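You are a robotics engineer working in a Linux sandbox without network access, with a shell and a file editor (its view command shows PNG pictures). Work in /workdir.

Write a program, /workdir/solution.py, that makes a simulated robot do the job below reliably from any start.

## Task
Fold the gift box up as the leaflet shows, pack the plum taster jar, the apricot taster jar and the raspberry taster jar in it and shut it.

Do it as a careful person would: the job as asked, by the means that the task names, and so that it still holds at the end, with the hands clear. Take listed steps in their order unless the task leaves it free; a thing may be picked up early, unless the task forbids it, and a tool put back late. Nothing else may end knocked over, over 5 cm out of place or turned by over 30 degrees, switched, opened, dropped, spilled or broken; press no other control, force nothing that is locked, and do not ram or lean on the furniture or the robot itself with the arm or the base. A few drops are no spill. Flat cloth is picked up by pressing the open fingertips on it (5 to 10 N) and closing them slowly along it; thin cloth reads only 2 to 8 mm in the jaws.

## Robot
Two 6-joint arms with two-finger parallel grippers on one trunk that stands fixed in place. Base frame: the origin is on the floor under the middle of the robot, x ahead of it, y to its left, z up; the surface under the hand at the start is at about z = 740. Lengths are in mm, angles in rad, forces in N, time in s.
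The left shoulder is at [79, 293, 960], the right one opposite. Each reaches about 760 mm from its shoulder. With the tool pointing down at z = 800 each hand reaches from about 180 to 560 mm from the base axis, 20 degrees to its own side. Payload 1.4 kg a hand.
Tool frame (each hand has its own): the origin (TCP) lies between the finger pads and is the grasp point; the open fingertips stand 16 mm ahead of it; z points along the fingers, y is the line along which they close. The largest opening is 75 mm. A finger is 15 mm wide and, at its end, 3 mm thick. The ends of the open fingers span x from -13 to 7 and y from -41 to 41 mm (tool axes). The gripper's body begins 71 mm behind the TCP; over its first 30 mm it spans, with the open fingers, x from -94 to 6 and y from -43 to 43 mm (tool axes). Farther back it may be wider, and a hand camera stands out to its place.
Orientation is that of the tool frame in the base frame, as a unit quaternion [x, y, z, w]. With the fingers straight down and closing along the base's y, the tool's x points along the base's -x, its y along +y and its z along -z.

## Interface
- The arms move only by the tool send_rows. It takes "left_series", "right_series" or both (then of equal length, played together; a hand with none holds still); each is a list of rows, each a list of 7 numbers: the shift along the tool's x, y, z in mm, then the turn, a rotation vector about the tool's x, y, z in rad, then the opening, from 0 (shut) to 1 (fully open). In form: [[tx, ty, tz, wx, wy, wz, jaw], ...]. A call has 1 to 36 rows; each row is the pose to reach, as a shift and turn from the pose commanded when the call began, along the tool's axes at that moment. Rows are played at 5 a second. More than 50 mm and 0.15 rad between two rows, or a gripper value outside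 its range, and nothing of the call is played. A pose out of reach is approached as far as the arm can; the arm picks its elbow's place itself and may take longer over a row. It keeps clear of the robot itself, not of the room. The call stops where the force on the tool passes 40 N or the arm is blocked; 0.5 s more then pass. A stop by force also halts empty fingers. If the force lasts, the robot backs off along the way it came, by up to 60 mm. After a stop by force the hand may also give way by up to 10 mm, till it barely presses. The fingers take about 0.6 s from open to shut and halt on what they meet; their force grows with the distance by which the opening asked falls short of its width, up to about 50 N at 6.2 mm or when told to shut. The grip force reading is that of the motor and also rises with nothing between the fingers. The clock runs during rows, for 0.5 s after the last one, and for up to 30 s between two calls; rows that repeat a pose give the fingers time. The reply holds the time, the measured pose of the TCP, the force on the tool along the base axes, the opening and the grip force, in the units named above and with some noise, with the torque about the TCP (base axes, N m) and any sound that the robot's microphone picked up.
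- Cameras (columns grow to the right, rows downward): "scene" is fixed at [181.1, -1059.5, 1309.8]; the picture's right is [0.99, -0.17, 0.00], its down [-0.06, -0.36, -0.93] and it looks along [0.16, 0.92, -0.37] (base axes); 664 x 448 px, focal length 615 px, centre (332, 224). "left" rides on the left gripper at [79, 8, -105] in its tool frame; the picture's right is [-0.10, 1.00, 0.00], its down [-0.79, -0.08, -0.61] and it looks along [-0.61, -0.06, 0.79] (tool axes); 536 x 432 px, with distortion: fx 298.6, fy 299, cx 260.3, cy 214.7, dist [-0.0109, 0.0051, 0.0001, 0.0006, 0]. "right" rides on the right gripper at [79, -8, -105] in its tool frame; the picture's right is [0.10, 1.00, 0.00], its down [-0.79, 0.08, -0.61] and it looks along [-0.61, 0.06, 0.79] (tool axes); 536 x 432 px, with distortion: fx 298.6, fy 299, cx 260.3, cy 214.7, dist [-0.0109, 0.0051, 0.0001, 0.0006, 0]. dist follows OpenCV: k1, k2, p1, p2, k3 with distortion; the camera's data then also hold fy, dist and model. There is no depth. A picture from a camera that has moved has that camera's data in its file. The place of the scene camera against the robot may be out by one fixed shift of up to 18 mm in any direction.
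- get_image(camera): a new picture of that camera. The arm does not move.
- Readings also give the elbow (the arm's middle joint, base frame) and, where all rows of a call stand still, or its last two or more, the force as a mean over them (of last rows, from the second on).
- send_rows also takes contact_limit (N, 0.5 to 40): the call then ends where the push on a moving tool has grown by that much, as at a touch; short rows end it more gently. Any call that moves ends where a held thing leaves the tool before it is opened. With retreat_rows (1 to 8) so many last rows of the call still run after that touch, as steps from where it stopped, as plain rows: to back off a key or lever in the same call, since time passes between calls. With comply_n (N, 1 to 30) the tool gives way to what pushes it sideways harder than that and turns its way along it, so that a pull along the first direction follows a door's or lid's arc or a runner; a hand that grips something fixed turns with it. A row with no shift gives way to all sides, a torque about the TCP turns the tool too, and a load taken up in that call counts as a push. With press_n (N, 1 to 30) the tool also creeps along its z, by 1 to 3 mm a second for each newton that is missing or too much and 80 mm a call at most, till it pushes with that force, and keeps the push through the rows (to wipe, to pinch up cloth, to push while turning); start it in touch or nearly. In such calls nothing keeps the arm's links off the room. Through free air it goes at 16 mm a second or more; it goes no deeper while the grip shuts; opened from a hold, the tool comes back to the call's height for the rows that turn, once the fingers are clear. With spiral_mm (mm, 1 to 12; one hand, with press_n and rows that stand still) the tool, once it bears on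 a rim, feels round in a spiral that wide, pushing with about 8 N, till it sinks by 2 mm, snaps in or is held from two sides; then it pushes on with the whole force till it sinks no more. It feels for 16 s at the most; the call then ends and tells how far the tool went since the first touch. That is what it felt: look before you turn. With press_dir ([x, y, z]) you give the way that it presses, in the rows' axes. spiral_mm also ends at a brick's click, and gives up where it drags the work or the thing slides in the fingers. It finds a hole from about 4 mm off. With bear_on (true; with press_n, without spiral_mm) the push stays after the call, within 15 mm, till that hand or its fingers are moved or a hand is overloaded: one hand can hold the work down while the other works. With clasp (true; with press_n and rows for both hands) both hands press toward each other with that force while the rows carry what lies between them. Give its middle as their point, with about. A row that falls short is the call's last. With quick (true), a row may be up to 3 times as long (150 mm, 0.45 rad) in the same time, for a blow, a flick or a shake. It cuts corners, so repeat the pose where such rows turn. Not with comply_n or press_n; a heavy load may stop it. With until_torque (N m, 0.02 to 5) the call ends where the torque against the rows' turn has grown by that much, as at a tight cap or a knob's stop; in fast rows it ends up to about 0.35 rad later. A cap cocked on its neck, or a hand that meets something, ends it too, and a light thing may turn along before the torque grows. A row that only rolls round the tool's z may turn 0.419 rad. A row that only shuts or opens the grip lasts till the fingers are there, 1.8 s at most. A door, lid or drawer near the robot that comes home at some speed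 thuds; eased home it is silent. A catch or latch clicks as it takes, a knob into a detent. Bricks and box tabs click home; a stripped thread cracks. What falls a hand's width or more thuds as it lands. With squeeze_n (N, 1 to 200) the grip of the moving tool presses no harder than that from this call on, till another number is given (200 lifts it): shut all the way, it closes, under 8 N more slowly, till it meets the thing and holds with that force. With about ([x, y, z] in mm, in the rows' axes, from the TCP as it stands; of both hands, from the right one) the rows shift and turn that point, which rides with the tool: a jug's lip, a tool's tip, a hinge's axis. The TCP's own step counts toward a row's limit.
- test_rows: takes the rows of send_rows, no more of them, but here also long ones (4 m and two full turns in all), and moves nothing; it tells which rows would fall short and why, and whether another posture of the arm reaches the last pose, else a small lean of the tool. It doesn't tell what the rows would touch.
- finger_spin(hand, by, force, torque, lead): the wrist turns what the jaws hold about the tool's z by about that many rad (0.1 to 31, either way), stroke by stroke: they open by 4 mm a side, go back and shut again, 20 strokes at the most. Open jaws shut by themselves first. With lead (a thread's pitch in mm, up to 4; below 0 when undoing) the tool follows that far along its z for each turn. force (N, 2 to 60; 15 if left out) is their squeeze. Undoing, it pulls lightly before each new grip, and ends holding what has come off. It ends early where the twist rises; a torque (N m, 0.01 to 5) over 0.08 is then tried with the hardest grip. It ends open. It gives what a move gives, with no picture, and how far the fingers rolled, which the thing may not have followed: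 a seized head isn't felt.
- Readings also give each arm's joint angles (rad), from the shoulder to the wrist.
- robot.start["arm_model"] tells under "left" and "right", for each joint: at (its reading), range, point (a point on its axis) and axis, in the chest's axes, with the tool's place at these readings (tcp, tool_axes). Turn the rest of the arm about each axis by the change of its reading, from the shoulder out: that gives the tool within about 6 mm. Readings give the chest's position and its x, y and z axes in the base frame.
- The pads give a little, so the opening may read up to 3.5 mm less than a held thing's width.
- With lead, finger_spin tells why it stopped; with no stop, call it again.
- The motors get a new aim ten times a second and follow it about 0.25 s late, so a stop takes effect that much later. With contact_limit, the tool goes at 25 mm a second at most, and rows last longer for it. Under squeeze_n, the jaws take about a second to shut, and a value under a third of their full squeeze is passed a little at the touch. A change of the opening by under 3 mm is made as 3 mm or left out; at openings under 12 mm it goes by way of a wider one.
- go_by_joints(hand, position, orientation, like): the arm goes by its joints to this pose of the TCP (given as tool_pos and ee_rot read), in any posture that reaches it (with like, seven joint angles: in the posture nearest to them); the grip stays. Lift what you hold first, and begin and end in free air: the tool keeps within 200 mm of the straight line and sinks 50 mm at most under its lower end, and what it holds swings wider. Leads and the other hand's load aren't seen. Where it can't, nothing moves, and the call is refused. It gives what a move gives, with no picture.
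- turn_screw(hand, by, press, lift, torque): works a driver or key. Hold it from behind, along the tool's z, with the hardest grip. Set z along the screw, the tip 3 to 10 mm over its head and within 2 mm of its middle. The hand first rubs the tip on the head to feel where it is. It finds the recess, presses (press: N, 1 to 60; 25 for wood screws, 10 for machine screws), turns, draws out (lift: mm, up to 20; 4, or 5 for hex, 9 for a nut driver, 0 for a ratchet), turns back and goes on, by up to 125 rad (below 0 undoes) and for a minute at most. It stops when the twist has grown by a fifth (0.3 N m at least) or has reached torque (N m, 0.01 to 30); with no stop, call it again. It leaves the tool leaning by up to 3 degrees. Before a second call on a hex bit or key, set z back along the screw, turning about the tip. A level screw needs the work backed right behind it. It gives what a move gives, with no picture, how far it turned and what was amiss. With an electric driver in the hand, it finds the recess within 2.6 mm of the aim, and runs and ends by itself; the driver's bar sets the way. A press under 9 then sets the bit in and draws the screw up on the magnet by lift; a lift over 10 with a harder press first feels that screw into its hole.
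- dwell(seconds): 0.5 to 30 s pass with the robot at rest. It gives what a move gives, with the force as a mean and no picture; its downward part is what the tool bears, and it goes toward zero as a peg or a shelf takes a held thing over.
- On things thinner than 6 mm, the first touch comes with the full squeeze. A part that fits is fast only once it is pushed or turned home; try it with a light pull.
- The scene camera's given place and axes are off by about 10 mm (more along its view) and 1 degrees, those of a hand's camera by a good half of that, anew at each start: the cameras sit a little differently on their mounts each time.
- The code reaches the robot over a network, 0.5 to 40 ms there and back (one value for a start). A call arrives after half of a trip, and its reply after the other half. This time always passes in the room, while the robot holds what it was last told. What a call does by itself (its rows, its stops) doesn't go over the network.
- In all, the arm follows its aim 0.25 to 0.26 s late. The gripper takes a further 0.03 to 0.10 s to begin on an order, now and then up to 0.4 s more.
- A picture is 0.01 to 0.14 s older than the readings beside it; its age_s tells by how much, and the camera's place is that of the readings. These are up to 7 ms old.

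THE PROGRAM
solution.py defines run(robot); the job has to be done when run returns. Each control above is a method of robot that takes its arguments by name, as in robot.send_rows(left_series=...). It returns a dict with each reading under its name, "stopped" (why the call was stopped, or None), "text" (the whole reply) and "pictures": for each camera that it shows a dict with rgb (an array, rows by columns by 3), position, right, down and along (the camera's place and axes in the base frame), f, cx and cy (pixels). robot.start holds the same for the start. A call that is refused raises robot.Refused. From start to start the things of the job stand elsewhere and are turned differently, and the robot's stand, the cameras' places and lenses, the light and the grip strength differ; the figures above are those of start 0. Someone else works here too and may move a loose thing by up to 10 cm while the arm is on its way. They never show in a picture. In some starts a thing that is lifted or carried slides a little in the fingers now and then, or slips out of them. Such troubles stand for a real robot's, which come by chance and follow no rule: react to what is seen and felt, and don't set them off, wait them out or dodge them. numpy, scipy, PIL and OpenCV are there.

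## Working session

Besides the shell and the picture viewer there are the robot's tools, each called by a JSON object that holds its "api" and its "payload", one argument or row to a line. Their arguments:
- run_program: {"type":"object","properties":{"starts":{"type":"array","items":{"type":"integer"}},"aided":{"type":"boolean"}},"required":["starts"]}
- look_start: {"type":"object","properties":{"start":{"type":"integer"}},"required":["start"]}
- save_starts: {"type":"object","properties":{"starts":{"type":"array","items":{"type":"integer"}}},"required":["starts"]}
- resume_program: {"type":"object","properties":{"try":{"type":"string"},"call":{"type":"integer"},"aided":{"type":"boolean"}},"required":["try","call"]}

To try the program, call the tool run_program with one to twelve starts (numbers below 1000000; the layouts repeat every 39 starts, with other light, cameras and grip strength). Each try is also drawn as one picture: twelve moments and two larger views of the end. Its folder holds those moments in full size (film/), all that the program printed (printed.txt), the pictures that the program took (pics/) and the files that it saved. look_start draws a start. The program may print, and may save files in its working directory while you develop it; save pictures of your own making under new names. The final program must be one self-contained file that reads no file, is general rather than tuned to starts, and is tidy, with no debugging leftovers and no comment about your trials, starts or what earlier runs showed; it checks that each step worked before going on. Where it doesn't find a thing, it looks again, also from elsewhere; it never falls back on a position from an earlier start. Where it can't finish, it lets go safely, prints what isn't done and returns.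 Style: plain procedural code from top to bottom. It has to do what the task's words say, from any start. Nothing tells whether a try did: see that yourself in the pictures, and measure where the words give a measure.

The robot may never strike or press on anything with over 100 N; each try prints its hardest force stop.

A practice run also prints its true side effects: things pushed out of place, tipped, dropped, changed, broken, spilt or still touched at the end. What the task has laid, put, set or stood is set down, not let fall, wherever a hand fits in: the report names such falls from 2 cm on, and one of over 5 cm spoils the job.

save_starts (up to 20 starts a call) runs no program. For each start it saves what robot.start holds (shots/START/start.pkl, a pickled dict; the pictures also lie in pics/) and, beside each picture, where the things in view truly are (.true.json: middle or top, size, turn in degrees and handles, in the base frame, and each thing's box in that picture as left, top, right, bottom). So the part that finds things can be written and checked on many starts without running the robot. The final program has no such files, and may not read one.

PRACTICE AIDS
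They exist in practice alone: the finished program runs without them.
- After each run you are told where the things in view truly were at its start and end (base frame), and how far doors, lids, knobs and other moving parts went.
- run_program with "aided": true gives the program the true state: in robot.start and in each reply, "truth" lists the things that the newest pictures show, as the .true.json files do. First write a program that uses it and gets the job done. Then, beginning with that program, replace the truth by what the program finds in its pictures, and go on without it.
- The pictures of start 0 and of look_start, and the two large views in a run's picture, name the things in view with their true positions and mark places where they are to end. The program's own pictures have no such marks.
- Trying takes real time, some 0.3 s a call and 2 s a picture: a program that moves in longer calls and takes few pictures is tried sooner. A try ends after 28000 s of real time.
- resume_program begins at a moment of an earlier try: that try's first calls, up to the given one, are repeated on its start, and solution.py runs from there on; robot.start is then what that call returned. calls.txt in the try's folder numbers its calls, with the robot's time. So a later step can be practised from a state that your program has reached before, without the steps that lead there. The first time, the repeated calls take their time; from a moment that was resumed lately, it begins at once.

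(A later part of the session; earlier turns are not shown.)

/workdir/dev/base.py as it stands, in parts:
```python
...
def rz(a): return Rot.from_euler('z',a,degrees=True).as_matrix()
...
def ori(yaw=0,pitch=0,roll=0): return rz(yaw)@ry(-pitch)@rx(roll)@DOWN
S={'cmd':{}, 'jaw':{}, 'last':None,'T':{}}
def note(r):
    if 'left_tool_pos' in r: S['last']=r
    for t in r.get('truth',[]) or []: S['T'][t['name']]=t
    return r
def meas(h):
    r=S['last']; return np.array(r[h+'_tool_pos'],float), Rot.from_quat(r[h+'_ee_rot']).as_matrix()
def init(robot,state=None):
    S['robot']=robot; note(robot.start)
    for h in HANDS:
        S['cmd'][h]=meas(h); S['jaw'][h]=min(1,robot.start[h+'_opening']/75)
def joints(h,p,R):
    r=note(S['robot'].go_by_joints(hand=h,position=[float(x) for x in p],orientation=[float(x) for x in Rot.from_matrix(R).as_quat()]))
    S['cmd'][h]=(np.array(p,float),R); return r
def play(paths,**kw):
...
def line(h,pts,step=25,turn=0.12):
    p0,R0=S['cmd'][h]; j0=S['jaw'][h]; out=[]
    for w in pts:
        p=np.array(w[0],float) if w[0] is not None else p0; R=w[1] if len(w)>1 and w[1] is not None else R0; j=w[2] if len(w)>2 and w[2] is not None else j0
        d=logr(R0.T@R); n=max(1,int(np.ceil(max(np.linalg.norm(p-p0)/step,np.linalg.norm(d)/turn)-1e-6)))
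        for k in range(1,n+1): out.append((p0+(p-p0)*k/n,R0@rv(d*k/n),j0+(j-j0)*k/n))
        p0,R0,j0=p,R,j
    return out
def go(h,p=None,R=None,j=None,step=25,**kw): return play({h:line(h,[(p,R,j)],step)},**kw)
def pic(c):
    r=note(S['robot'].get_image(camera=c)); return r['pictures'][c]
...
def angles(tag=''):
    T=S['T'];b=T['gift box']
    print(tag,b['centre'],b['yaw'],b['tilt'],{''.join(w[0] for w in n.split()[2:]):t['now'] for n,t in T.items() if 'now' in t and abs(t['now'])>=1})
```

{"api": "run_program", "payload": {
  "starts": [0],
  "aided": true
}}

```text
start 0: the program ran to its end; ended at 40 s after 53 calls; force stops 0; side effects: none; picture: runs/005_start0/film.png
truly, at the start (base frame, mm): gift box middle [316.0, -24.0, 741.0], turned -96.0 degrees; plum taster jar middle [383.0, 301.0, 758.0], turned 151.0 degrees; gift box inside top [320.0, -24.0, 743.0], turned -96.0 degrees; apricot taster jar middle [292.0, 261.0, 758.0], turned 42.0 degrees; raspberry taster jar middle [445.0, -259.0, 758.0], turned -2.0 degrees; gift box left inner wall middle [336.0, 163.0, 741.0], turned to 0.0 degrees (shut 90.0, open 0.0); gift box left wall top middle [333.0, 132.0, 741.0], turned to 0.0 degrees (shut 90.0, open 0.0); gift box right outer wall middle [303.0, -149.0, 741.0], turned to -0.0 degrees (shut 90.0, open 0.0); gift box left outer wall middle [330.0, 102.0, 741.0], turned to -0.0 degrees (shut 90.0, open 0.0); gift box back wall middle [397.0, -32.0, 741.0], turned to -0.0 degrees (shut 90.0, open 0.0); gift box right back ear middle [383.0, -150.0, 741.0], turned to 0.0 degrees (shut 90.0, open 0.0); gift box right wall top middle [299.0, -179.0, 741.0], turned to 0.0 degrees (shut 90.0, open 0.0); gift box left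 back ear middle [409.0, 86.0, 741.0], turned to 0.0 degrees (shut 90.0, open 0.0); gift box front wall middle [235.0, -15.0, 741.0], turned to 0.0 degrees (shut 90.0, open 0.0); gift box right front ear middle [224.0, -133.0, 741.0], turned to -0.0 degrees (shut 90.0, open 0.0); gift box right inner wall middle [296.0, -210.0, 741.0], turned to 0.0 degrees (shut 90.0, open 0.0)
truly, at the end (base frame, mm): gift box middle [316.0, -24.0, 741.0], turned -96.0 degrees; plum taster jar middle [383.0, 301.0, 758.0], turned 151.0 degrees; gift box inside top [320.0, -24.0, 743.0], turned -96.0 degrees; apricot taster jar middle [292.0, 261.0, 758.0], turned 42.0 degrees; raspberry taster jar middle [445.0, -259.0, 758.0], turned -2.0 degrees; gift box right outer wall middle [303.0, -149.0, 741.0], turned to -0.0 degrees (shut 90.0, open 0.0); gift box right back ear middle [383.0, -150.0, 741.0], turned to 0.0 degrees (shut 90.0, open 0.0); gift box right wall top middle [299.0, -179.0, 741.0], turned to 0.0 degrees (shut 90.0, open 0.0); gift box right inner wall middle [296.0, -210.0, 741.0], turned to 0.0 degrees (shut 90.0, open 0.0); gift box right front ear middle [224.0, -133.0, 741.0], turned to -0.0 degrees (shut 90.0, open 0.0); gift box back wall middle [397.0, -32.0, 741.0], turned to -0.0 degrees (shut 90.0, open 0.0); gift box right lid wing middle [466.0, -147.0, 741.0], turned to 0.0 degrees (shut 90.0, open 0.0); gift box front wall middle [235.0, -15.0, 741.0], turned to 0.0 degrees (shut 90.0, open 0.0); gift box lid middle [477.0, -41.0, 741.0], turned to -0.0 degrees (shut 90.0, open 0.0); gift box left back ear middle [409.0, 86.0, 741.0], turned to 0.0 degrees (shut 90.0, open 0.0); gift box tuck flap middle [553.0, -49.0, 741.0], turned to -0.0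 degrees (shut 90.0, open 0.0)
truly, parts that move: gift box left inner wall turns from 90 (shut) to 0 (open) degrees: 0 at the start, 0 to 0 on the way, 0 at the end; gift box left wall top turns from 90 (shut) to 0 (open) degrees: 0 at the start, 0 to 0 on the way, 0 at the end; gift box right outer wall turns from 90 (shut) to 0 (open) degrees: -0 at the start, -0 to -0 on the way, -0 at the end; gift box left outer wall turns from 90 (shut) to 0 (open) degrees: -0 at the start, -0 to -0 on the way, -0 at the end; gift box back wall turns from 90 (shut) to 0 (open) degrees: -0 at the start, -0 to -0 on the way, -0 at the end; gift box right back ear turns from 90 (shut) to 0 (open) degrees: 0 at the start, 0 to 0 on the way, 0 at the end; gift box right wall top turns from 90 (shut) to 0 (open) degrees: 0 at the start, 0 to 0 on the way, 0 at the end; gift box left back ear turns from 90 (shut) to 0 (open) degrees: 0 at the start, 0 to 0 on the way, 0 at the end
] F [1.5, 0.7, 0.4] op 0.0
0 right p [ 329.8 -299.5  799.5] err [-0.2  0.5 -0.5] rot [-0.2  0.3 -0.3] F [0.6, 0.0, 0.1] op 0.0
STOP stopped in row 12 (right hand): the force on the tool changed by as much as was asked; the commanded pose now lies on the row's line, as far along as the tool got
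time: 26.7
left_tool_pos: [332.5, 331.6, 998.4]
left_ee_rot: [-0.003, 1.0, 0.005, 0.0]
left_wrist_force: [0.0, -0.5, -0.7]
left_moment: [0.02, 0.0, 0.01]
left_opening: 74.9
left_finger_force: 0.0
left_joint angles: [-0.094, 0.175, 0.0, 1.562, 1.403, 1.581, -0.089]
left_elbow: [125.9, 305.9, 1220.2]
right_tool_pos: [330.6, -300.4, 756.2]
right_ee_rot: [0.003, 1.0, -0.003, -0.001]
right_wrist_force: [1.3, 0.8, -0.4]
right_moment: [-0.01, 0.06, -0.06]
right_opening: 0.0
right_finger_force: 36.6
right_joint angles: [0.0, 0.524, 0.0, 2.155, 0.466, 1.576, 0.007]
right_elbow: [211.9, -300.0, 1189.0]
right joints allow a turn about the tool's z of: [2.094, -2.094]
chest position: [0.0, 0.1, 960.2]
chest axes: [[1.0, 0.0, 0.0], [0.0, 1.0, 0.0], [0.0, 0.0, 1.0]]
stopped in row 12 (right hand): the force on the tool changed by as much as was asked; the commanded pose now lies on the row's line, as far along as the tool got
 right p [ 330.6 -300.4  756.2] err [0. 0. 0.] rot [0. 0. 0.] F [1.3, 0.8, -0.4] op 0.0
 right p [ 327.2 -300.3  803.4] err [-3.4  0.1 -2.8] rot [0.1 0.5 0.2] F [0.1, 0.0, -1.1] op 0.0
 right p [ 332.1 -300.   771.4] err [2.1 0.  1.4] rot [ 0.1 -0.7  0.2] F [0.5, 0.7, 1.6] op 0.0
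time: 29.3
left_tool_pos: [332.5, 331.7, 998.4]
left_ee_rot: [-0.003, 1.0, 0.005, 0.0]
left_wrist_force: [0.0, 0.7, -0.4]
left_moment: [-0.01, 0.0, 0.01]
left_opening: 74.9
left_finger_force: 0.0
left_joint angles: [-0.094, 0.175, 0.0, 1.562, 1.403, 1.581, -0.089]
left_elbow: [125.9, 305.9, 1220.2]
right_tool_pos: [332.4, -300.1, 769.4]
right_ee_rot: [0.001, 1.0, -0.002, 0.005]
right_wrist_force: [-0.2, -0.1, 1.4]
right_moment: [-0.04, 0.02, -0.01]
right_opening: 0.0
right_finger_force: 37.4
right_joint angles: [0.0, 0.478, 0.0, 2.15, 0.501, 1.574, 0.003]
right_elbow: [201.0, -300.0, 1193.9]
right joints allow a turn about the tool's z of: [2.094, -2.094]
chest position: [0.0, 0.1, 960.2]
chest axes: [[1.0, 0.0, 0.0], [0.0, 1.0, 0.0], [0.0, 0.0, 1.0]]
 right p [ 332.4 -300.1  769.4] err [ 2.4 -0.1 -0.6] rot [ 0.1 -0.7  0.2] F [-0.2, -0.1, 1.4] op 0.0
 right p [ 325.  -299.8  813.9] err [-5.   0.2 -6.1] rot [0.1 0.6 0.3] F [2.5, -0.8, -1.3] op 0.0
it found no way there; nothing moved
```

```bash
cd /workdir; head -62 runs/005_start0/printed.txt | cut -c1-420 | grep -v '^left_\|^chest'; ls runs/005_start0 runs/005_start0/pics | tr '\n' ' '
python3 - <<'E'
import pickle,cv2,numpy as np
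V=pickle.load(open('/workdir/runs/005_start0/views.pkl','rb'))
ims=[v[1]['rgb'][:,:,::-1] for v in V]
while len(ims)<8: ims.append(ims[0]*0)
cv2.imwrite('/workdir/t.png',np.vstack([np.hstack(ims[:4]),np.hstack(ims[4:8])]))
E
```

```text
 right p [ 332.5 -300.7  899.5] err [ 2.5 -0.7 -0.5] rot [-0.6 -0.1 -0.1] F [3.1, 0.1, 0.8] op 74.9
{'stopped': None, 'text': 'right hand would fall short: row 2 (row 2: joint 4 at its end (1 is at the shoulder); short by 112.0 mm and 0.0 rad; no clear posture reaches the last pose from here; it does with the tool turned by [0.0, -0.524, 0.0] rad about the base axes)', 'right hand would fall short': 'row 2 (row 2: joint 4 at its end (1 is at the shoulder); short by 112.0 mm and 0.0 rad; no clear posture reaches the
time: 3.5
right_tool_pos: [332.9, -301.2, 802.9]
right_ee_rot: [0.002, 1.0, -0.003, 0.006]
right_wrist_force: [-0.2, 0.1, 2.2]
right_moment: [-0.04, 0.05, -0.05]
right_opening: 0.0
right_finger_force: 37.2
right_joint angles: [-0.002, 0.387, 0.0, 2.115, 0.627, 1.576, 0.003]
right_elbow: [180.2, -300.0, 1204.1]
right joints allow a turn about the tool's z of: [2.094, -2.094]
['stopped', 'text', 'time', 'left_tool_pos', 'left_ee_rot', 'left_wrist_force', 'left_moment', 'left_opening', 'left_finger_force', 'left_joint angles', 'left_elbow', 'right_tool_pos', 'right_ee_rot', 'right_wrist_force', 'right_moment', 'right_opening', 'right_finger_force', 'right_joint angles', 'right_elbow', "right joints allow a turn about the tool's z of", 'chest position', 'chest axes', 'truth', 'pictures']
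775 right p [ 331.7 -301.1  777. ] err [ 1.7 -1.1  2. ] rot [-0.3 -0.3 -0.3] F [0.7, 0.9, 0.4] op 0.0
765 right p [ 331.8 -301.2  767.7] err [ 1.8 -1.2  2.7] rot [-0.3 -0.5 -0.3] F [0.4, -0.3, 0.7] op 0.0
760 right p [ 331.9 -300.9  763.5] err [ 1.9 -0.9  3.5] rot [-0.3 -0.5 -0.3] F [-0.3, 0.5, 1.6] op 0.0
757 right p [ 332.1 -301.   760.7] err [ 2.1 -1.   3.7] rot [-0.3 -0.5 -0.3] F [0.0, 1.0, 1.8] op 0.0
754 right p [ 331.6 -300.9  757.1] err [ 1.6 -0.9  3.1] rot [-0.3 -0.3 -0.3] F [-1.8, 0.4, 0.2] op 0.0
751 right p [ 332.2 -300.3  755.1] err [ 2.2 -0.3  4.1] rot [-0.3 -0.5 -0.1] F [0.6, 0.6, 4.2] op 0.0
748 right p [ 332.2 -301.1  754.4] err [ 2.2 -1.1  6.4] rot [-0.3 -0.5 -0.3] F [-1.2, 0.2, 5.5] op 0.0
745 right p [ 332.2 -300.8  754.3] err [ 2.2 -0.8  9.3] rot [-0.3 -0.5 -0.2] F [-1.9, -0.2, 6.8] op 0.0
740 right p [ 332.2 -301.   753.9] err [ 2.2 -1.  13.9] rot [-0.3 -0.5 -0.3] F [-2.4, -0.2, 11.6] op 0.0
735 right p [ 332.1 -300.5  753.8] err [ 2.1 -0.5 18.8] rot [-0.3 -0.3 -0.2] F [-2.5, 0.0, 14.7] op 0.0
332 right p [ 332.2 -300.8  754.3] err [ 0.2 -0.8  9.3] rot [-0.3 -0.2 -0.2] F [-3.4, -0.2, 7.3] op 0.0
335 right p [ 332.6 -301.   754.4] err [-2.4 -1.   9.4] rot [-0.3  0.6 -0.3] F [-2.5, 0.0, 6.4] op 0.0
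340 right p [ 333.  -301.   754.7] err [-7.  -1.   9.7] rot [-0.2  1.4 -0.3] F [-3.2, 0.4, 7.3] op 0.0
350 right p [ 333.7 -301.2  754.5] err [-16.3  -1.2   9.5] rot [-0.3  3.4 -0.3] F [-6.2, 1.2, 8.9] op 0.0
340 right p [ 333.3 -300.9  754.7] err [-6.7 -0.9  9.7] rot [-0.3  2.3 -0.3] F [1.7, 0.8, 7.6] op 0.0
330 right p [ 332.7 -300.8  754.3] err [ 2.7 -0.8  9.3] rot [-0.3  0.5 -0.2] F [1.6, 0.5, 9.4] op 0.0
 right p [ 324.9 -301.   796.6] err [-5.1 -1.  -3.4] rot [-0.2  0.9 -0.3] F [-0.1, -0.2, -2.1] op 0.0
1 right p [ 328.  -300.9  798.5] err [-3.  -1.9 -2.5] rot [-0.2  0.6 -0.3] F [0.1, 0.5, -1.3] op 0.0
2 right p [ 327.6 -300.   799. ] err [-4.4 -2.  -3. ] rot [-0.2  0.8 -0.1] F [0.3, -0.3, -1.5] op 0.0
3 right p [ 328.7 -299.6  799.8] err [-4.3 -2.6 -3.2] rot [-0.2  0.7 -0.1] F [-0.8, -1.4, 0.0] op 0.0
4 right p [ 330.3 -298.6  801.1] err [-3.7 -2.6 -2.9] rot [-0.2  0.6 -0.1] F [-2.0, -1.2, -0.8] op 0.0
6 right p [ 333.2 -296.6  804. ] err [-2.8 -2.6 -2. ] rot [-0.2  0.6  0. ] F [-2.1, -0.4, -1.1] op 0.0
8 right p [ 334.7 -294.5  805.5] err [-3.3 -2.5 -2.5] rot [-0.2  0.5  0. ] F [-0.5, -0.7, -0.3] op 0.0
6 right p [ 335.5 -295.3  805.2] err [-0.5 -1.3 -0.8] rot [-0.2  0.2 -0.2] F [1.1, 0.0, -0.3] op 0.0
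4 right p [ 335.4 -296.2  804. ] err [ 1.4 -0.2  0. ] rot [-0.2  0.  -0.3] F [3.3, 0.3, 0.9] op 0.0
2 right p [ 332.5 -297.6  801.9] err [ 0.5  0.4 -0.1] rot [-0.2  0.3 -0.3] F [1.5, 0.7, 0.4] op 0.0
0 right p [ 329.8 -299.5  799.5] err [-0.2  0.5 -0.5] rot [-0.2  0.3 -0.3] F [0.6, 0.0, 0.1] op 0.0
STOP stopped in row 12 (right hand): the force on the tool changed by as much as was asked; the commanded pose now lies on the row's line, as far along as the tool got
time: 26.7
right_tool_pos: [330.6, -300.4, 756.2]
right_ee_rot: [0.003, 1.0, -0.003, -0.001]
runs/005_start0: calls.txt film film.png pics printed.txt solution.py views.pkl  runs/005_start0/pics: 000_left.json 000_left.png 000_right.json 000_right.png 000_scene.json 000_scene.png 046_right.json 046_right.png 049_right.json 049_right.png 051_right.json 051_right.png 053_right.json 053_right.png 056_right.json 056_right.png 058_right.json 058_right.png 060_right.json 060_right.png 
```

View /workdir/t.png

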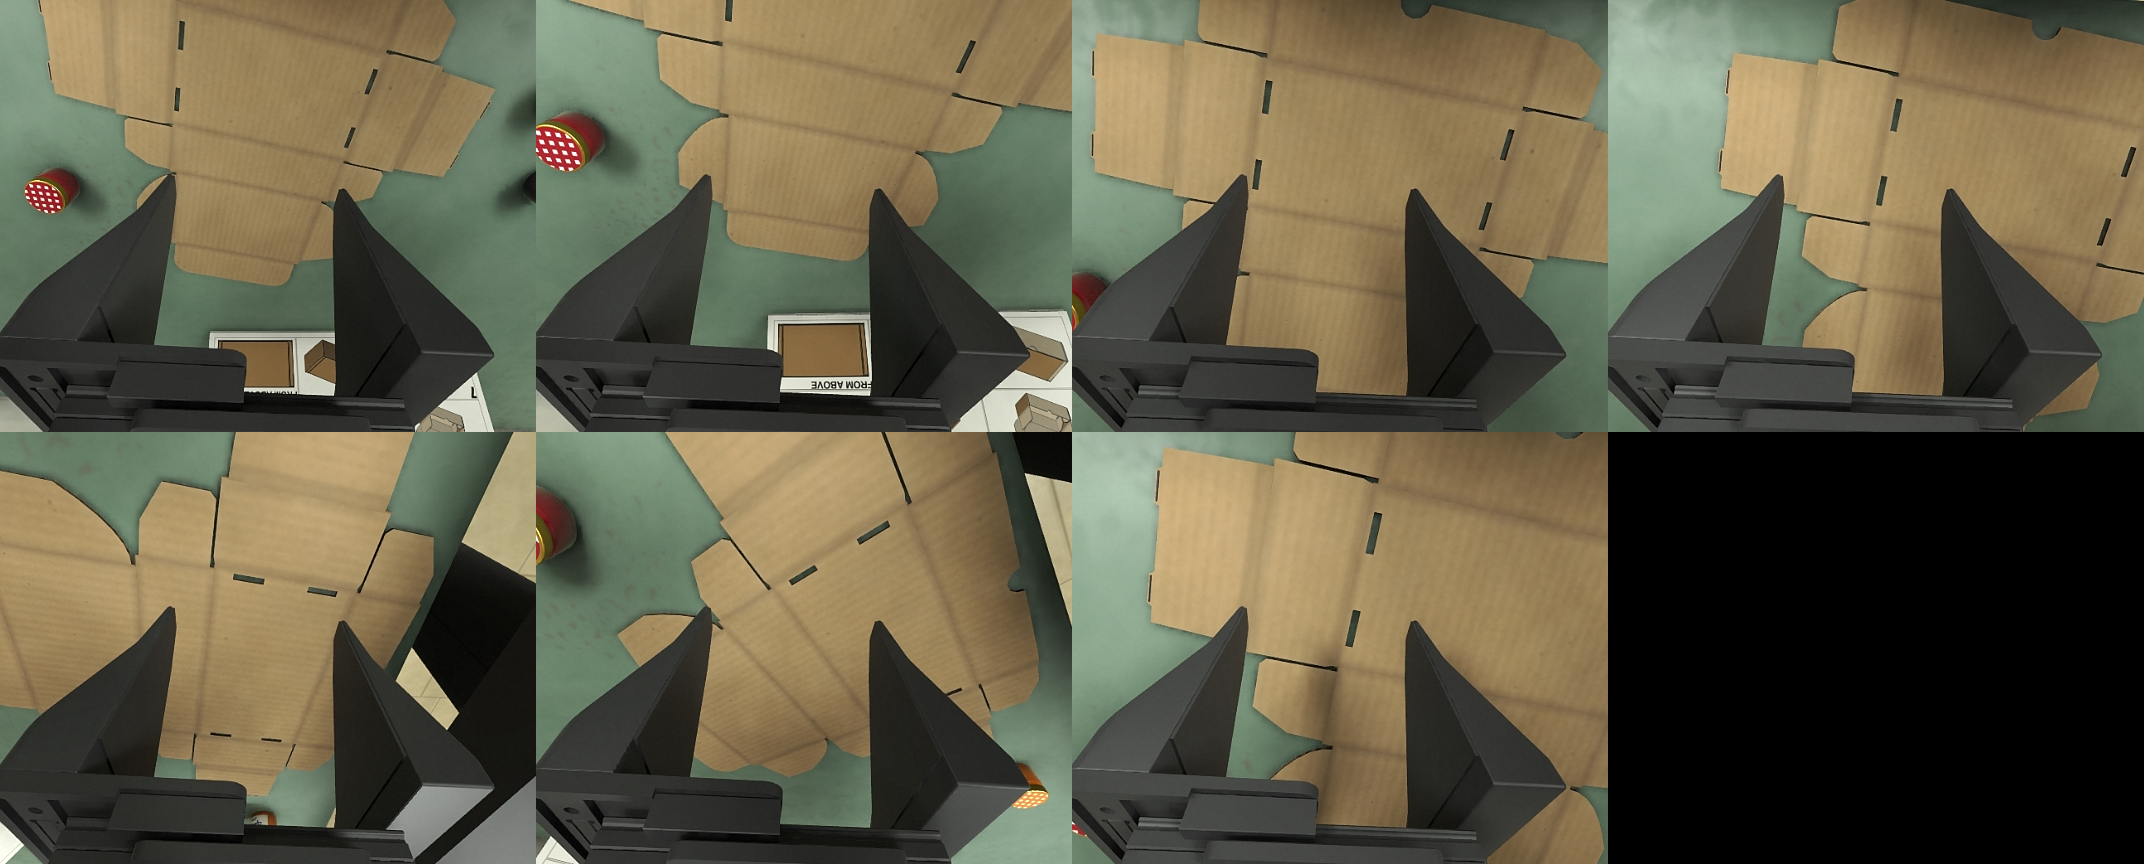

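```bash
cd /workdir; cat > dev/vis0.py <<'E'
import numpy as np, cv2, pickle, json
from scipy.spatial.transform import Rotation as Rot
def camof(p): return dict(C=np.array(p['position'],float),R=np.array([p['right'],p['down'],p['along']],float).T,fx=p['f'],fy=p.get('fy',p['f']),cx=p['cx'],cy=p['cy'],d=np.array(p.get('dist',np.zeros(5)),float))
def proj(c,P):
    q=(np.asarray(P,float)-c['C'])@c['R']; z=np.maximum(q[...,2],1e-3); x=q[...,0]/z;y=q[...,1]/z;r=np.minimum(x*x+y*y,4);k1,k2,p1,p2,k3=c['d']
    g=1+r*(k1+r*(k2+r*k3))
    return np.stack([c['fx']*(x*g+2*p1*x*y+p2*(r+2*x*x))+c['cx'],c['fy']*(y*g+p1*(r+2*y*y)+2*p2*x*y)+c['cy']],-1)
def rect(p,c,ctr,yaw,z=743,sc=2,xr=(-230,230),yr=(-125,270)):
    X,Y=np.meshgrid(np.arange(xr[0],xr[1],1/sc),np.arange(yr[1],yr[0],-1/sc));a=np.radians(yaw)
    P=np.stack([ctr[0]+X*np.cos(a)-Y*np.sin(a),ctr[1]+X*np.sin(a)+Y*np.cos(a),X*0+z],-1)
    u=proj(c,P).astype(np.float32)
    return cv2.remap(p['rgb'],u[...,0],u[...,1],cv2.INTER_CUBIC)
E
python3 - <<'E'
import sys; sys.path.insert(0,'dev')
from vis0 import *
V=pickle.load(open('runs/005_start0/views.pkl','rb'))
ims=[]
for r,p in V[:6]:
    im=rect(p,camof(p),(316,-24),-96.3,sc=1.4)[:,:,::-1].copy()
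    f=lambda x,y:(int((x+230)*1.4),int((270-y)*1.4))
    for a,b in [((-98,-54),(98,54)),((-214,-54),(214,54)),((-87,109),(87,214)),((-95,-109),(95,109))]: cv2.rectangle(im,f(*a),f(*b),(0,0,255),1)
    ims.append(im)
cv2.imwrite('t.png',np.vstack([np.hstack(ims[:3]),np.hstack(ims[3:])]))
E
```

```text
(no output)
```

View /workdir/t.png

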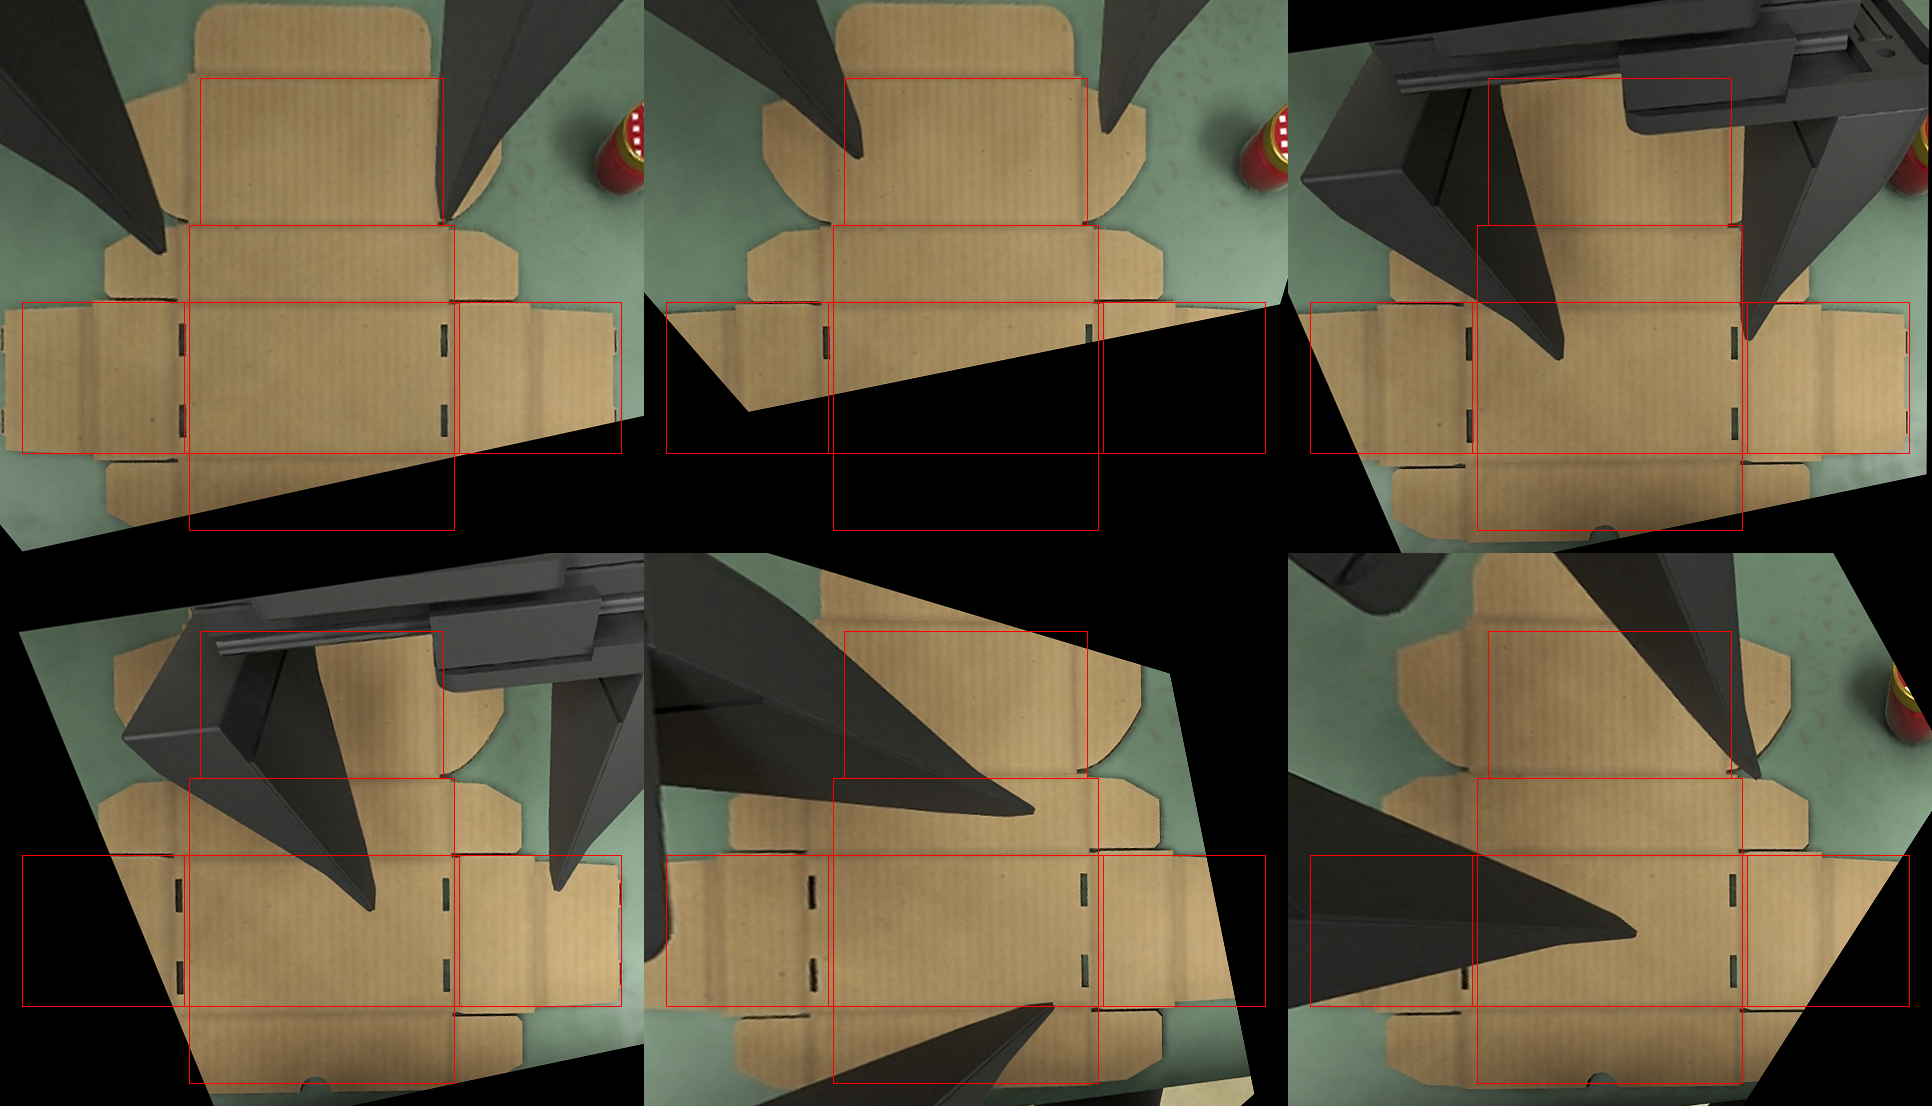

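```bash
cd /workdir; cat >> dev/base.py <<'E'
def boxframe():
    b=S['T']['gift box']; S['B']=(np.array([b['centre'][0],b['centre'][1],740.]),rz(b['yaw'])); return S['B']
def W(x,y,z): return S['B'][0]+S['B'][1]@np.array([x,y,z],float)
def Bx(p): return S['B'][1].T@(np.array(p)-S['B'][0])
def WR(yaw=0,pitch=0,roll=0): return S['B'][1]@ori(90+yaw,pitch,roll)
def tip(P,R,t=(0,0,14.5)): return np.array(P)-R@np.array(t,float)
def got(h,P,R=None,j=None,t=(0,0,14.5),**kw):
    R=S['cmd'][h][1] if R is None else R
    return go(h,tip(P,R,t),R,j,**kw)
def tipnow(h,t=(0,0,14.5)):
    p,R=meas(h); return Bx(p+R@np.array(t,float))
def st(h,tag='',t=(0,0,14.5)):
    angles(f"{tag} tip {tipnow(h,t)} F {S['B'][1].T@np.array(S['last'][h+'_wrist_force'])}")
E
cat > dev/e2.py <<'E'
def run(robot):
    init(robot); boxframe()
    joints('right',W(230,0,120),WR(0,0,0)); joints('left',W(-30,0,120),WR(0,0,0))
    play({'left':line('left',[(W(-30,0,40),None,0)]),'right':line('right',[(W(230,0,40),None,0)])})
    print(S['last']['pictures'].keys(),len(S['last']['truth']))
    pic('scene')
    got('left',W(-30,0,-10)); st('left')
    got('right',W(230,0,-3)); st('right')
    for x in [220,210,200,195]:
        got('right',W(x,0,-3)); st('right',x)
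    pic('right');pic('scene')
    for x,z in [(195,2),(195,6),(195,10),(193,15),(190,20),(185,28),(178,35),(170,40),(160,42),(150,42)]:
        got('right',W(x,0,z)); st('right',(x,z))
    pic('scene')
    got('right',W(230,0,42)); st('right'); pic('scene'); st('right')
E
./mk e2
```

```text
(no output)
```

{"api": "run_program", "payload": {
  "starts": [0],
  "aided": true
}}

```text
start 0: the program ran to its end; ended at 17 s after 25 calls; force stops 0; side effects: gift box is still touched; picture: runs/006_start0/film.png
truly, at the start (base frame, mm): gift box middle [316.0, -24.0, 741.0], turned -96.0 degrees; plum taster jar middle [383.0, 301.0, 758.0], turned 151.0 degrees; gift box inside top [320.0, -24.0, 743.0], turned -96.0 degrees; apricot taster jar middle [292.0, 261.0, 758.0], turned 42.0 degrees; raspberry taster jar middle [445.0, -259.0, 758.0], turned -2.0 degrees; gift box left inner wall middle [336.0, 163.0, 741.0], turned to 0.0 degrees (shut 90.0, open 0.0); gift box left wall top middle [333.0, 132.0, 741.0], turned to 0.0 degrees (shut 90.0, open 0.0); gift box right outer wall middle [303.0, -149.0, 741.0], turned to -0.0 degrees (shut 90.0, open 0.0); gift box left outer wall middle [330.0, 102.0, 741.0], turned to -0.0 degrees (shut 90.0, open 0.0); gift box back wall middle [397.0, -32.0, 741.0], turned to -0.0 degrees (shut 90.0, open 0.0); gift box right back ear middle [383.0, -150.0, 741.0], turned to 0.0 degrees (shut 90.0, open 0.0); gift box right wall top middle [299.0, -179.0, 741.0], turned to 0.0 degrees (shut 90.0, open 0.0); gift box left back ear middle [409.0, 86.0, 741.0], turned to 0.0 degrees (shut 90.0, open 0.0); gift box front wall middle [235.0, -15.0, 741.0], turned to 0.0 degrees (shut 90.0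, open 0.0); gift box right front ear middle [224.0, -133.0, 741.0], turned to -0.0 degrees (shut 90.0, open 0.0); gift box right inner wall middle [296.0, -210.0, 741.0], turned to 0.0 degrees (shut 90.0, open 0.0)
truly, at the end (base frame, mm): gift box middle [316.0, -10.0, 741.0], turned -98.0 degrees; plum taster jar middle [383.0, 301.0, 758.0], turned 151.0 degrees; gift box inside top [320.0, -10.0, 743.0], turned -98.0 degrees; apricot taster jar middle [292.0, 261.0, 758.0], turned 42.0 degrees; raspberry taster jar middle [445.0, -259.0, 758.0], turned -2.0 degrees; gift box right inner wall middle [290.0, -194.0, 747.0], turned to 4.1 degrees (shut 90.0, open 0.0); gift box back wall middle [397.0, -22.0, 742.0], turned to 0.0 degrees (shut 90.0, open 0.0); gift box front wall middle [236.0, 2.0, 742.0], turned to 0.1 degrees (shut 90.0, open 0.0); gift box left outer wall middle [335.0, 115.0, 742.0], turned to 0.3 degrees (shut 90.0, open 0.0); gift box right wall top middle [294.0, -165.0, 742.0], turned to 6.7 degrees (shut 90.0, open 0.0); gift box left back ear middle [413.0, 96.0, 742.0], turned to 0.0 degrees (shut 90.0, open 0.0); gift box left front ear middle [254.0, 119.0, 742.0], turned to 0.0 degrees (shut 90.0, open 0.0); gift box left wall top middle [339.0, 145.0, 742.0], turned to -0.0 degrees (shut 90.0, open 0.0); gift box right outer wall middle [298.0, -134.0, 741.0], turned to 0.0 degrees (shut 90.0, open 0.0); gift box right back ear middle [379.0, -139.0, 742.0], turned to 0.1 degrees (shut 90.0, open 0.0); gift box left inner wall middle [344.0, 175.0, 742.0], turned to -0.0 degrees (shut 90.0, open 0.0)
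truly, parts that move: gift box left inner wall turns from 90 (shut) to 0 (open) degrees: 0 at the start, 0 to 0 on the way, -0 at the end; gift box left wall top turns from 90 (shut) to 0 (open) degrees: 0 at the start, 0 to 0 on the way, -0 at the end; gift box right outer wall turns from 90 (shut) to 0 (open) degrees: -0 at the start, -0 to 8.2 on the way, 0 at the end; gift box left outer wall turns from 90 (shut) to 0 (open) degrees: -0 at the start, -0 to 0.3 on the way, 0.3 at the end; gift box back wall turns from 90 (shut) to 0 (open) degrees: -0 at the start, -0 to 0.1 on the way, 0 at the end; gift box right back ear turns from 90 (shut) to 0 (open) degrees: 0 at the start, 0 to 0.1 on the way, 0.1 at the end; gift box right wall top turns from 90 (shut) to 0 (open) degrees: 0 at the start, 0 to 24 on the way, 6.7 at the end; gift box left back ear turns from 90 (shut) to 0 (open) degrees: 0 at the start, 0 to 0 on the way, 0 at the end
dict_keys([]) 16
 tip [-26.8  -1.    6.9] F [-3.  -4.3  8.9] [316.0, -24.0, 741.0] -96.0 0 {}
 tip [230.    1.9   0.6] F [0.8 0.7 6.1] [316.0, -24.0, 741.0] -96.0 0 {}
220 tip [227.6   1.7   0.6] F [ 3.6 -1.6  2.9] [316.0, -24.0, 741.0] -96.0 0 {}
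210 tip [222.5   0.9   0.6] F [ 4.4 -0.8  4.6] [316.0, -24.0, 741.0] -96.0 0 {}
200 tip [214.7   0.2   0.7] F [ 3.4 -2.7  3.9] [316.0, -24.0, 741.0] -96.0 0 {}
195 tip [210.2  -0.2   0.7] F [ 5.9 -1.5  3.4] [316.0, -24.0, 741.0] -96.0 0 {}
(195, 2) tip [210.3  -0.3   1.1] F [4.5 0.2 0.9] [316.0, -24.0, 741.0] -96.0 0 {}
(195, 6) tip [210.7  -1.    2.3] F [ 2.4  0.4 -0.7] [316.0, -23.0, 741.0] -96.0 0 {}
(195, 10) tip [210.3  -0.9   6.1] F [ 3.3  1.1 -2.7] [316.0, -23.0, 741.0] -96.0 0 {'row': 1.6}
(193, 15) tip [209.3  -2.   10.6] F [ 3.9  0.1 -1.4] [316.0, -23.0, 741.0] -96.0 0 {'row': 2.3, 'rwt': 2.5, 'riw': 2.3}
(190, 20) tip [207.4  -3.3  15.8] F [ 4.1  0.9 -2.2] [316.0, -22.0, 741.0] -97.0 0 {'row': 3.5, 'rwt': 3.9, 'riw': 3.6}
(185, 28) tip [204.9  -4.7  23.7] F [ 5.1  0.6 -2.3] [316.0, -21.0, 741.0] -97.0 0 {'row': 5.8, 'rwt': 5.7, 'riw': 5.2}
(178, 35) tip [200.4  -6.2  31.3] F [ 4.3  0.2 -1.6] [315.0, -19.0, 741.0] -98.0 0 {'row': 7.4, 'rwt': 8.2, 'riw': 7.6}
(170, 40) tip [195.8  -7.1  37.2] F [ 4.9  0.6 -0.3] [316.0, -17.0, 741.0] -98.0 0 {'row': 8.2, 'rwt': 10.6, 'riw': 10.0}
(160, 42) tip [188.9  -8.4  40.7] F [5.7 0.4 0.1] [316.0, -13.0, 741.0] -98.0 0 {'row': 7.3, 'rwt': 13.8, 'riw': 13.2}
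(150, 42) tip [179.5  -8.6  43.5] F [ 6.4 -2.   2.8] [316.0, -10.0, 741.0] -98.0 0 {'row': 2.0, 'rwt': 24.0, 'riw': 18.6}
 tip [230.7   0.4  40.6] F [-2.2  2.3 -1.2] [316.0, -10.0, 741.0] -98.0 0 {'rwt': 6.7, 'riw': 4.1}
 tip [230.7   0.4  40.6] F [-2.2  2.3 -1.2] [316.0, -10.0, 741.0] -98.0 0 {'rwt': 6.7, 'riw': 4.1}
```

```bash
cd /workdir; cat $(ls -d runs/* | tail -1)/printed.txt
```

```text
dict_keys([]) 16
 tip [-26.8  -1.    6.9] F [-3.  -4.3  8.9] [316.0, -24.0, 741.0] -96.0 0 {}
 tip [230.    1.9   0.6] F [0.8 0.7 6.1] [316.0, -24.0, 741.0] -96.0 0 {}
220 tip [227.6   1.7   0.6] F [ 3.6 -1.6  2.9] [316.0, -24.0, 741.0] -96.0 0 {}
210 tip [222.5   0.9   0.6] F [ 4.4 -0.8  4.6] [316.0, -24.0, 741.0] -96.0 0 {}
200 tip [214.7   0.2   0.7] F [ 3.4 -2.7  3.9] [316.0, -24.0, 741.0] -96.0 0 {}
195 tip [210.2  -0.2   0.7] F [ 5.9 -1.5  3.4] [316.0, -24.0, 741.0] -96.0 0 {}
(195, 2) tip [210.3  -0.3   1.1] F [4.5 0.2 0.9] [316.0, -24.0, 741.0] -96.0 0 {}
(195, 6) tip [210.7  -1.    2.3] F [ 2.4  0.4 -0.7] [316.0, -23.0, 741.0] -96.0 0 {}
(195, 10) tip [210.3  -0.9   6.1] F [ 3.3  1.1 -2.7] [316.0, -23.0, 741.0] -96.0 0 {'row': 1.6}
(193, 15) tip [209.3  -2.   10.6] F [ 3.9  0.1 -1.4] [316.0, -23.0, 741.0] -96.0 0 {'row': 2.3, 'rwt': 2.5, 'riw': 2.3}
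(190, 20) tip [207.4  -3.3  15.8] F [ 4.1  0.9 -2.2] [316.0, -22.0, 741.0] -97.0 0 {'row': 3.5, 'rwt': 3.9, 'riw': 3.6}
(185, 28) tip [204.9  -4.7  23.7] F [ 5.1  0.6 -2.3] [316.0, -21.0, 741.0] -97.0 0 {'row': 5.8, 'rwt': 5.7, 'riw': 5.2}
(178, 35) tip [200.4  -6.2  31.3] F [ 4.3  0.2 -1.6] [315.0, -19.0, 741.0] -98.0 0 {'row': 7.4, 'rwt': 8.2, 'riw': 7.6}
(170, 40) tip [195.8  -7.1  37.2] F [ 4.9  0.6 -0.3] [316.0, -17.0, 741.0] -98.0 0 {'row': 8.2, 'rwt': 10.6, 'riw': 10.0}
(160, 42) tip [188.9  -8.4  40.7] F [5.7 0.4 0.1] [316.0, -13.0, 741.0] -98.0 0 {'row': 7.3, 'rwt': 13.8, 'riw': 13.2}
(150, 42) tip [179.5  -8.6  43.5] F [ 6.4 -2.   2.8] [316.0, -10.0, 741.0] -98.0 0 {'row': 2.0, 'rwt': 24.0, 'riw': 18.6}
 tip [230.7   0.4  40.6] F [-2.2  2.3 -1.2] [316.0, -10.0, 741.0] -98.0 0 {'rwt': 6.7, 'riw': 4.1}
 tip [230.7   0.4  40.6] F [-2.2  2.3 -1.2] [316.0, -10.0, 741.0] -98.0 0 {'rwt': 6.7, 'riw': 4.1}
```

```bash
cd /workdir; cat > dev/e3.py <<'E'
def run(robot):
    init(robot); boxframe()
    joints('right',W(60,-135,120),WR(0,0,0)); joints('left',W(-70,30,120),WR(0,0,0))
    play({'left':line('left',[(W(-70,30,40),None,0)]),'right':line('right',[(W(60,-135,40),None,0)])})
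    pic('scene')
    got('left',W(-70,30,-25)); st('left')
    got('right',W(60,-135,-3)); st('right')
    got('right',W(60,-100,-2),step=10); st('right')
    def arc(a0,a1,r=47,off=7):
        return line('right',[(tip(W(60,-54-off-r*np.cos(np.radians(a)),1+r*np.sin(np.radians(a))),WR()),) for a in np.arange(a0,a1+1,10)])
    play({'right':arc(0,30,40)}); st('right',30)
    for a in [60,90,120,150]:
        play({'right':arc(a-30,a,38)}); st('right',a)
        robot.dwell(seconds=0.5)
        p=S['cmd']['right'][0]
        got('right',W(60,-80,38) if a>60 else W(60,-90,25),step=10); st('right','mid')
        got('right',W(60,-125,15)); st('right','released')
        note(robot.dwell(seconds=5)); st('right','5s')
        pic('scene')
    play({'right':arc(30,120,38)}); st('right',120)
    note(robot.dwell(seconds=10)); st('right','held')
    got('right',W(60,-80,38),step=10); got('right',W(60,-125,15)); st('right','released')
    for i in range(3): note(robot.dwell(seconds=10)); st('right','10s')
E
./mk e3
```

```text
(no output)
```

{"api": "run_program", "payload": {
  "starts": [10],
  "aided": true
}}

```text
start 10: the program ran to its end; ended at 97 s after 39 calls; force stops 0; side effects: gift box is still touched; picture: runs/007_start10/film.png
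truly, at the start (base frame, mm): gift box middle [369.0, -13.0, 741.0], turned -93.0 degrees; plum taster jar middle [291.0, 211.0, 758.0], turned 40.0 degrees; gift box inside top [373.0, -13.0, 743.0], turned -93.0 degrees; apricot taster jar middle [475.0, 266.0, 758.0], turned 54.0 degrees; raspberry taster jar middle [398.0, -356.0, 758.0], turned 122.0 degrees; gift box right wall top middle [360.0, -169.0, 741.0], turned to 0.0 degrees (shut 90.0, open 0.0); gift box right inner wall middle [358.0, -199.0, 741.0], turned to 0.0 degrees (shut 90.0, open 0.0); gift box left inner wall middle [381.0, 174.0, 741.0], turned to 0.0 degrees (shut 90.0, open 0.0); gift box right outer wall middle [362.0, -138.0, 741.0], turned to -0.0 degrees (shut 90.0, open 0.0); gift box left wall top middle [379.0, 144.0, 741.0], turned to 0.0 degrees (shut 90.0, open 0.0); gift box left outer wall middle [377.0, 113.0, 741.0], turned to -0.0 degrees (shut 90.0, open 0.0); gift box right front ear middle [282.0, -126.0, 741.0], turned to -0.0 degrees (shut 90.0, open 0.0); gift box left front ear middle [297.0, 111.0, 741.0], turned to -0.0 degrees (shut 90.0, open 0.0); gift box right back ear middle [442.0, -136.0, 741.0], turned to 0.0 degrees (shut 90.0, open 0.0); gift box left back ear middle [457.0, 101.0, 741.0], turned to 0.0 degrees (shut 90.0, open 0.0); gift box right lid wing middle [525.0, -129.0, 741.0], turned to 0.0 degrees (shut 90.0, open 0.0)
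truly, at the end (base frame, mm): gift box middle [372.0, -14.0, 741.0], turned -92.0 degrees; plum taster jar middle [291.0, 211.0, 758.0], turned 40.0 degrees; gift box inside top [376.0, -14.0, 743.0], turned -92.0 degrees; apricot taster jar middle [475.0, 266.0, 758.0], turned 54.0 degrees; raspberry taster jar middle [398.0, -356.0, 758.0], turned 122.0 degrees; gift box right front ear middle [287.0, -129.0, 742.0], turned to 0.0 degrees (shut 90.0, open 0.0); gift box left outer wall middle [376.0, 112.0, 742.0], turned to 0.0 degrees (shut 90.0, open 0.0); gift box left back ear middle [456.0, 102.0, 742.0], turned to 0.0 degrees (shut 90.0, open 0.0); gift box back wall middle [453.0, -17.0, 741.0], turned to 0.0 degrees (shut 90.0, open 0.0); gift box front wall middle [290.0, -11.0, 742.0], turned to 0.0 degrees (shut 90.0, open 0.0); gift box left wall top middle [378.0, 143.0, 742.0], turned to -0.0 degrees (shut 90.0, open 0.0); gift box left inner wall middle [379.0, 173.0, 742.0], turned to -0.0 degrees (shut 90.0, open 0.0); gift box left front ear middle [296.0, 108.0, 742.0], turned to 0.0 degrees (shut 90.0, open 0.0); gift box left lid wing middle [538.0, 87.0, 742.0], turned to 0.0 degrees (shut 90.0, open 0.0); gift box right outer wall middle [367.0, -140.0, 742.0], turned to -0.0 degrees (shut 90.0, open 0.0); gift box lid middle [533.0, -20.0, 742.0], turned to -0.0 degrees (shut 90.0, open 0.0)
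truly, parts that move: gift box right wall top turns from 90 (shut) to 0 (open) degrees: 0 at the start, 0 to 0 on the way, -0 at the end; gift box right inner wall turns from 90 (shut) to 0 (open) degrees: 0 at the start, 0 to 0 on the way, -0 at the end; gift box left inner wall turns from 90 (shut) to 0 (open) degrees: 0 at the start, 0 to 0 on the way, -0 at the end; gift box right outer wall turns from 90 (shut) to 0 (open) degrees: -0 at the start, -0 to -0 on the way, -0 at the end; gift box left wall top turns from 90 (shut) to 0 (open) degrees: 0 at the start, 0 to 0 on the way, -0 at the end; gift box left outer wall turns from 90 (shut) to 0 (open) degrees: -0 at the start, -0 to -0 on the way, 0 at the end; gift box right front ear turns from 90 (shut) to 0 (open) degrees: -0 at the start, -0 to -0 on the way, 0 at the end; gift box left front ear turns from 90 (shut) to 0 (open) degrees: -0 at the start, -0 to -0 on the way, 0 at the end
 tip [-67.5  34.6   3.5] F [-2.  -4.3 10.9] [369.0, -13.0, 741.0] -93.0 0 {}
 tip [  56.7 -134.8    3.5] F [ 0.  -0.2  1.7] [369.0, -13.0, 741.0] -93.0 0 {}
 tip [  64.9 -115.7    2.9] F [ 2.5 -4.7  1.6] [372.0, -14.0, 741.0] -92.0 0 {}
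30 tip [  61.4 -100.2   18.9] F [-0.9 -0.3 -2. ] [372.0, -14.0, 741.0] -92.0 0 {}
60 tip [ 59.3 -83.9  32.9] F [ 0.  -0.2 -1. ] [372.0, -14.0, 741.0] -92.0 0 {}
mid tip [ 59.6 -91.1  25.8] F [-1.3  2.4 -0.5] [372.0, -14.0, 741.0] -92.0 0 {}
released tip [  60.8 -126.3   14.2] F [-1.5  2.2 -1. ] [372.0, -14.0, 741.0] -92.0 0 {}
5s tip [  61.1 -126.6   14.2] F [-0.9  1.4 -0.5] [372.0, -14.0, 741.0] -92.0 0 {}
90 tip [ 56.8 -62.   42.9] F [ 1.4 -2.6  0.8] [372.0, -14.0, 741.0] -92.0 0 {}
mid tip [ 61.1 -80.8  36.8] F [-2.   4.5 -1. ] [372.0, -14.0, 741.0] -92.0 0 {}
released tip [  60.3 -126.9   14.5] F [-2.5  2.2 -0.9] [372.0, -14.0, 741.0] -92.0 0 {}
5s tip [  60.6 -127.3   14.5] F [-1.9  1.8 -0.4] [372.0, -14.0, 741.0] -92.0 0 {}
120 tip [ 57.4 -43.2  37.9] F [ 1.8 -2.3  0.8] [372.0, -14.0, 741.0] -92.0 0 {}
mid tip [ 61.9 -80.3  37.7] F [-1.1  3.1 -0.7] [372.0, -14.0, 741.0] -92.0 0 {}
released tip [  61.2 -127.    15.1] F [-0.4  2.7 -1.9] [372.0, -14.0, 741.0] -92.0 0 {}
5s tip [  61.4 -127.4   15.2] F [-1.9  1.9 -1.4] [372.0, -14.0, 741.0] -92.0 0 {}
150 tip [ 59.2 -30.6  24.5] F [ 2.2 -2.6  2.7] [372.0, -14.0, 741.0] -92.0 0 {}
mid tip [ 61.4 -80.4  37.1] F [-2.6  3.9 -1.8] [372.0, -14.0, 741.0] -92.0 0 {}
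released tip [  61.4 -126.    13.9] F [-1.6  1.4 -0.6] [372.0, -14.0, 741.0] -92.0 0 {}
5s tip [  61.6 -126.4   14. ] F [-1.6  1.7 -2. ] [372.0, -14.0, 741.0] -92.0 0 {}
120 tip [ 56.7 -43.   37.4] F [ 2.4 -1.5  1.3] [372.0, -14.0, 741.0] -92.0 0 {}
held tip [ 56.9 -42.4  37.4] F [ 0.7 -2.2  0.5] [372.0, -14.0, 741.0] -92.0 0 {}
released tip [  60.6 -126.9   13.7] F [-1.1  1.5 -1.4] [372.0, -14.0, 741.0] -92.0 0 {}
10s tip [  60.8 -127.3   13.9] F [-1.1  1.3 -0.1] [372.0, -14.0, 741.0] -92.0 0 {}
10s tip [  60.8 -127.4   14. ] F [-2.1  1.5 -1.3] [372.0, -14.0, 741.0] -92.0 0 {}
10s tip [  60.7 -127.6   13.9] F [-1.3  0.7 -1.5] [372.0, -14.0, 741.0] -92.0 0 {}
```

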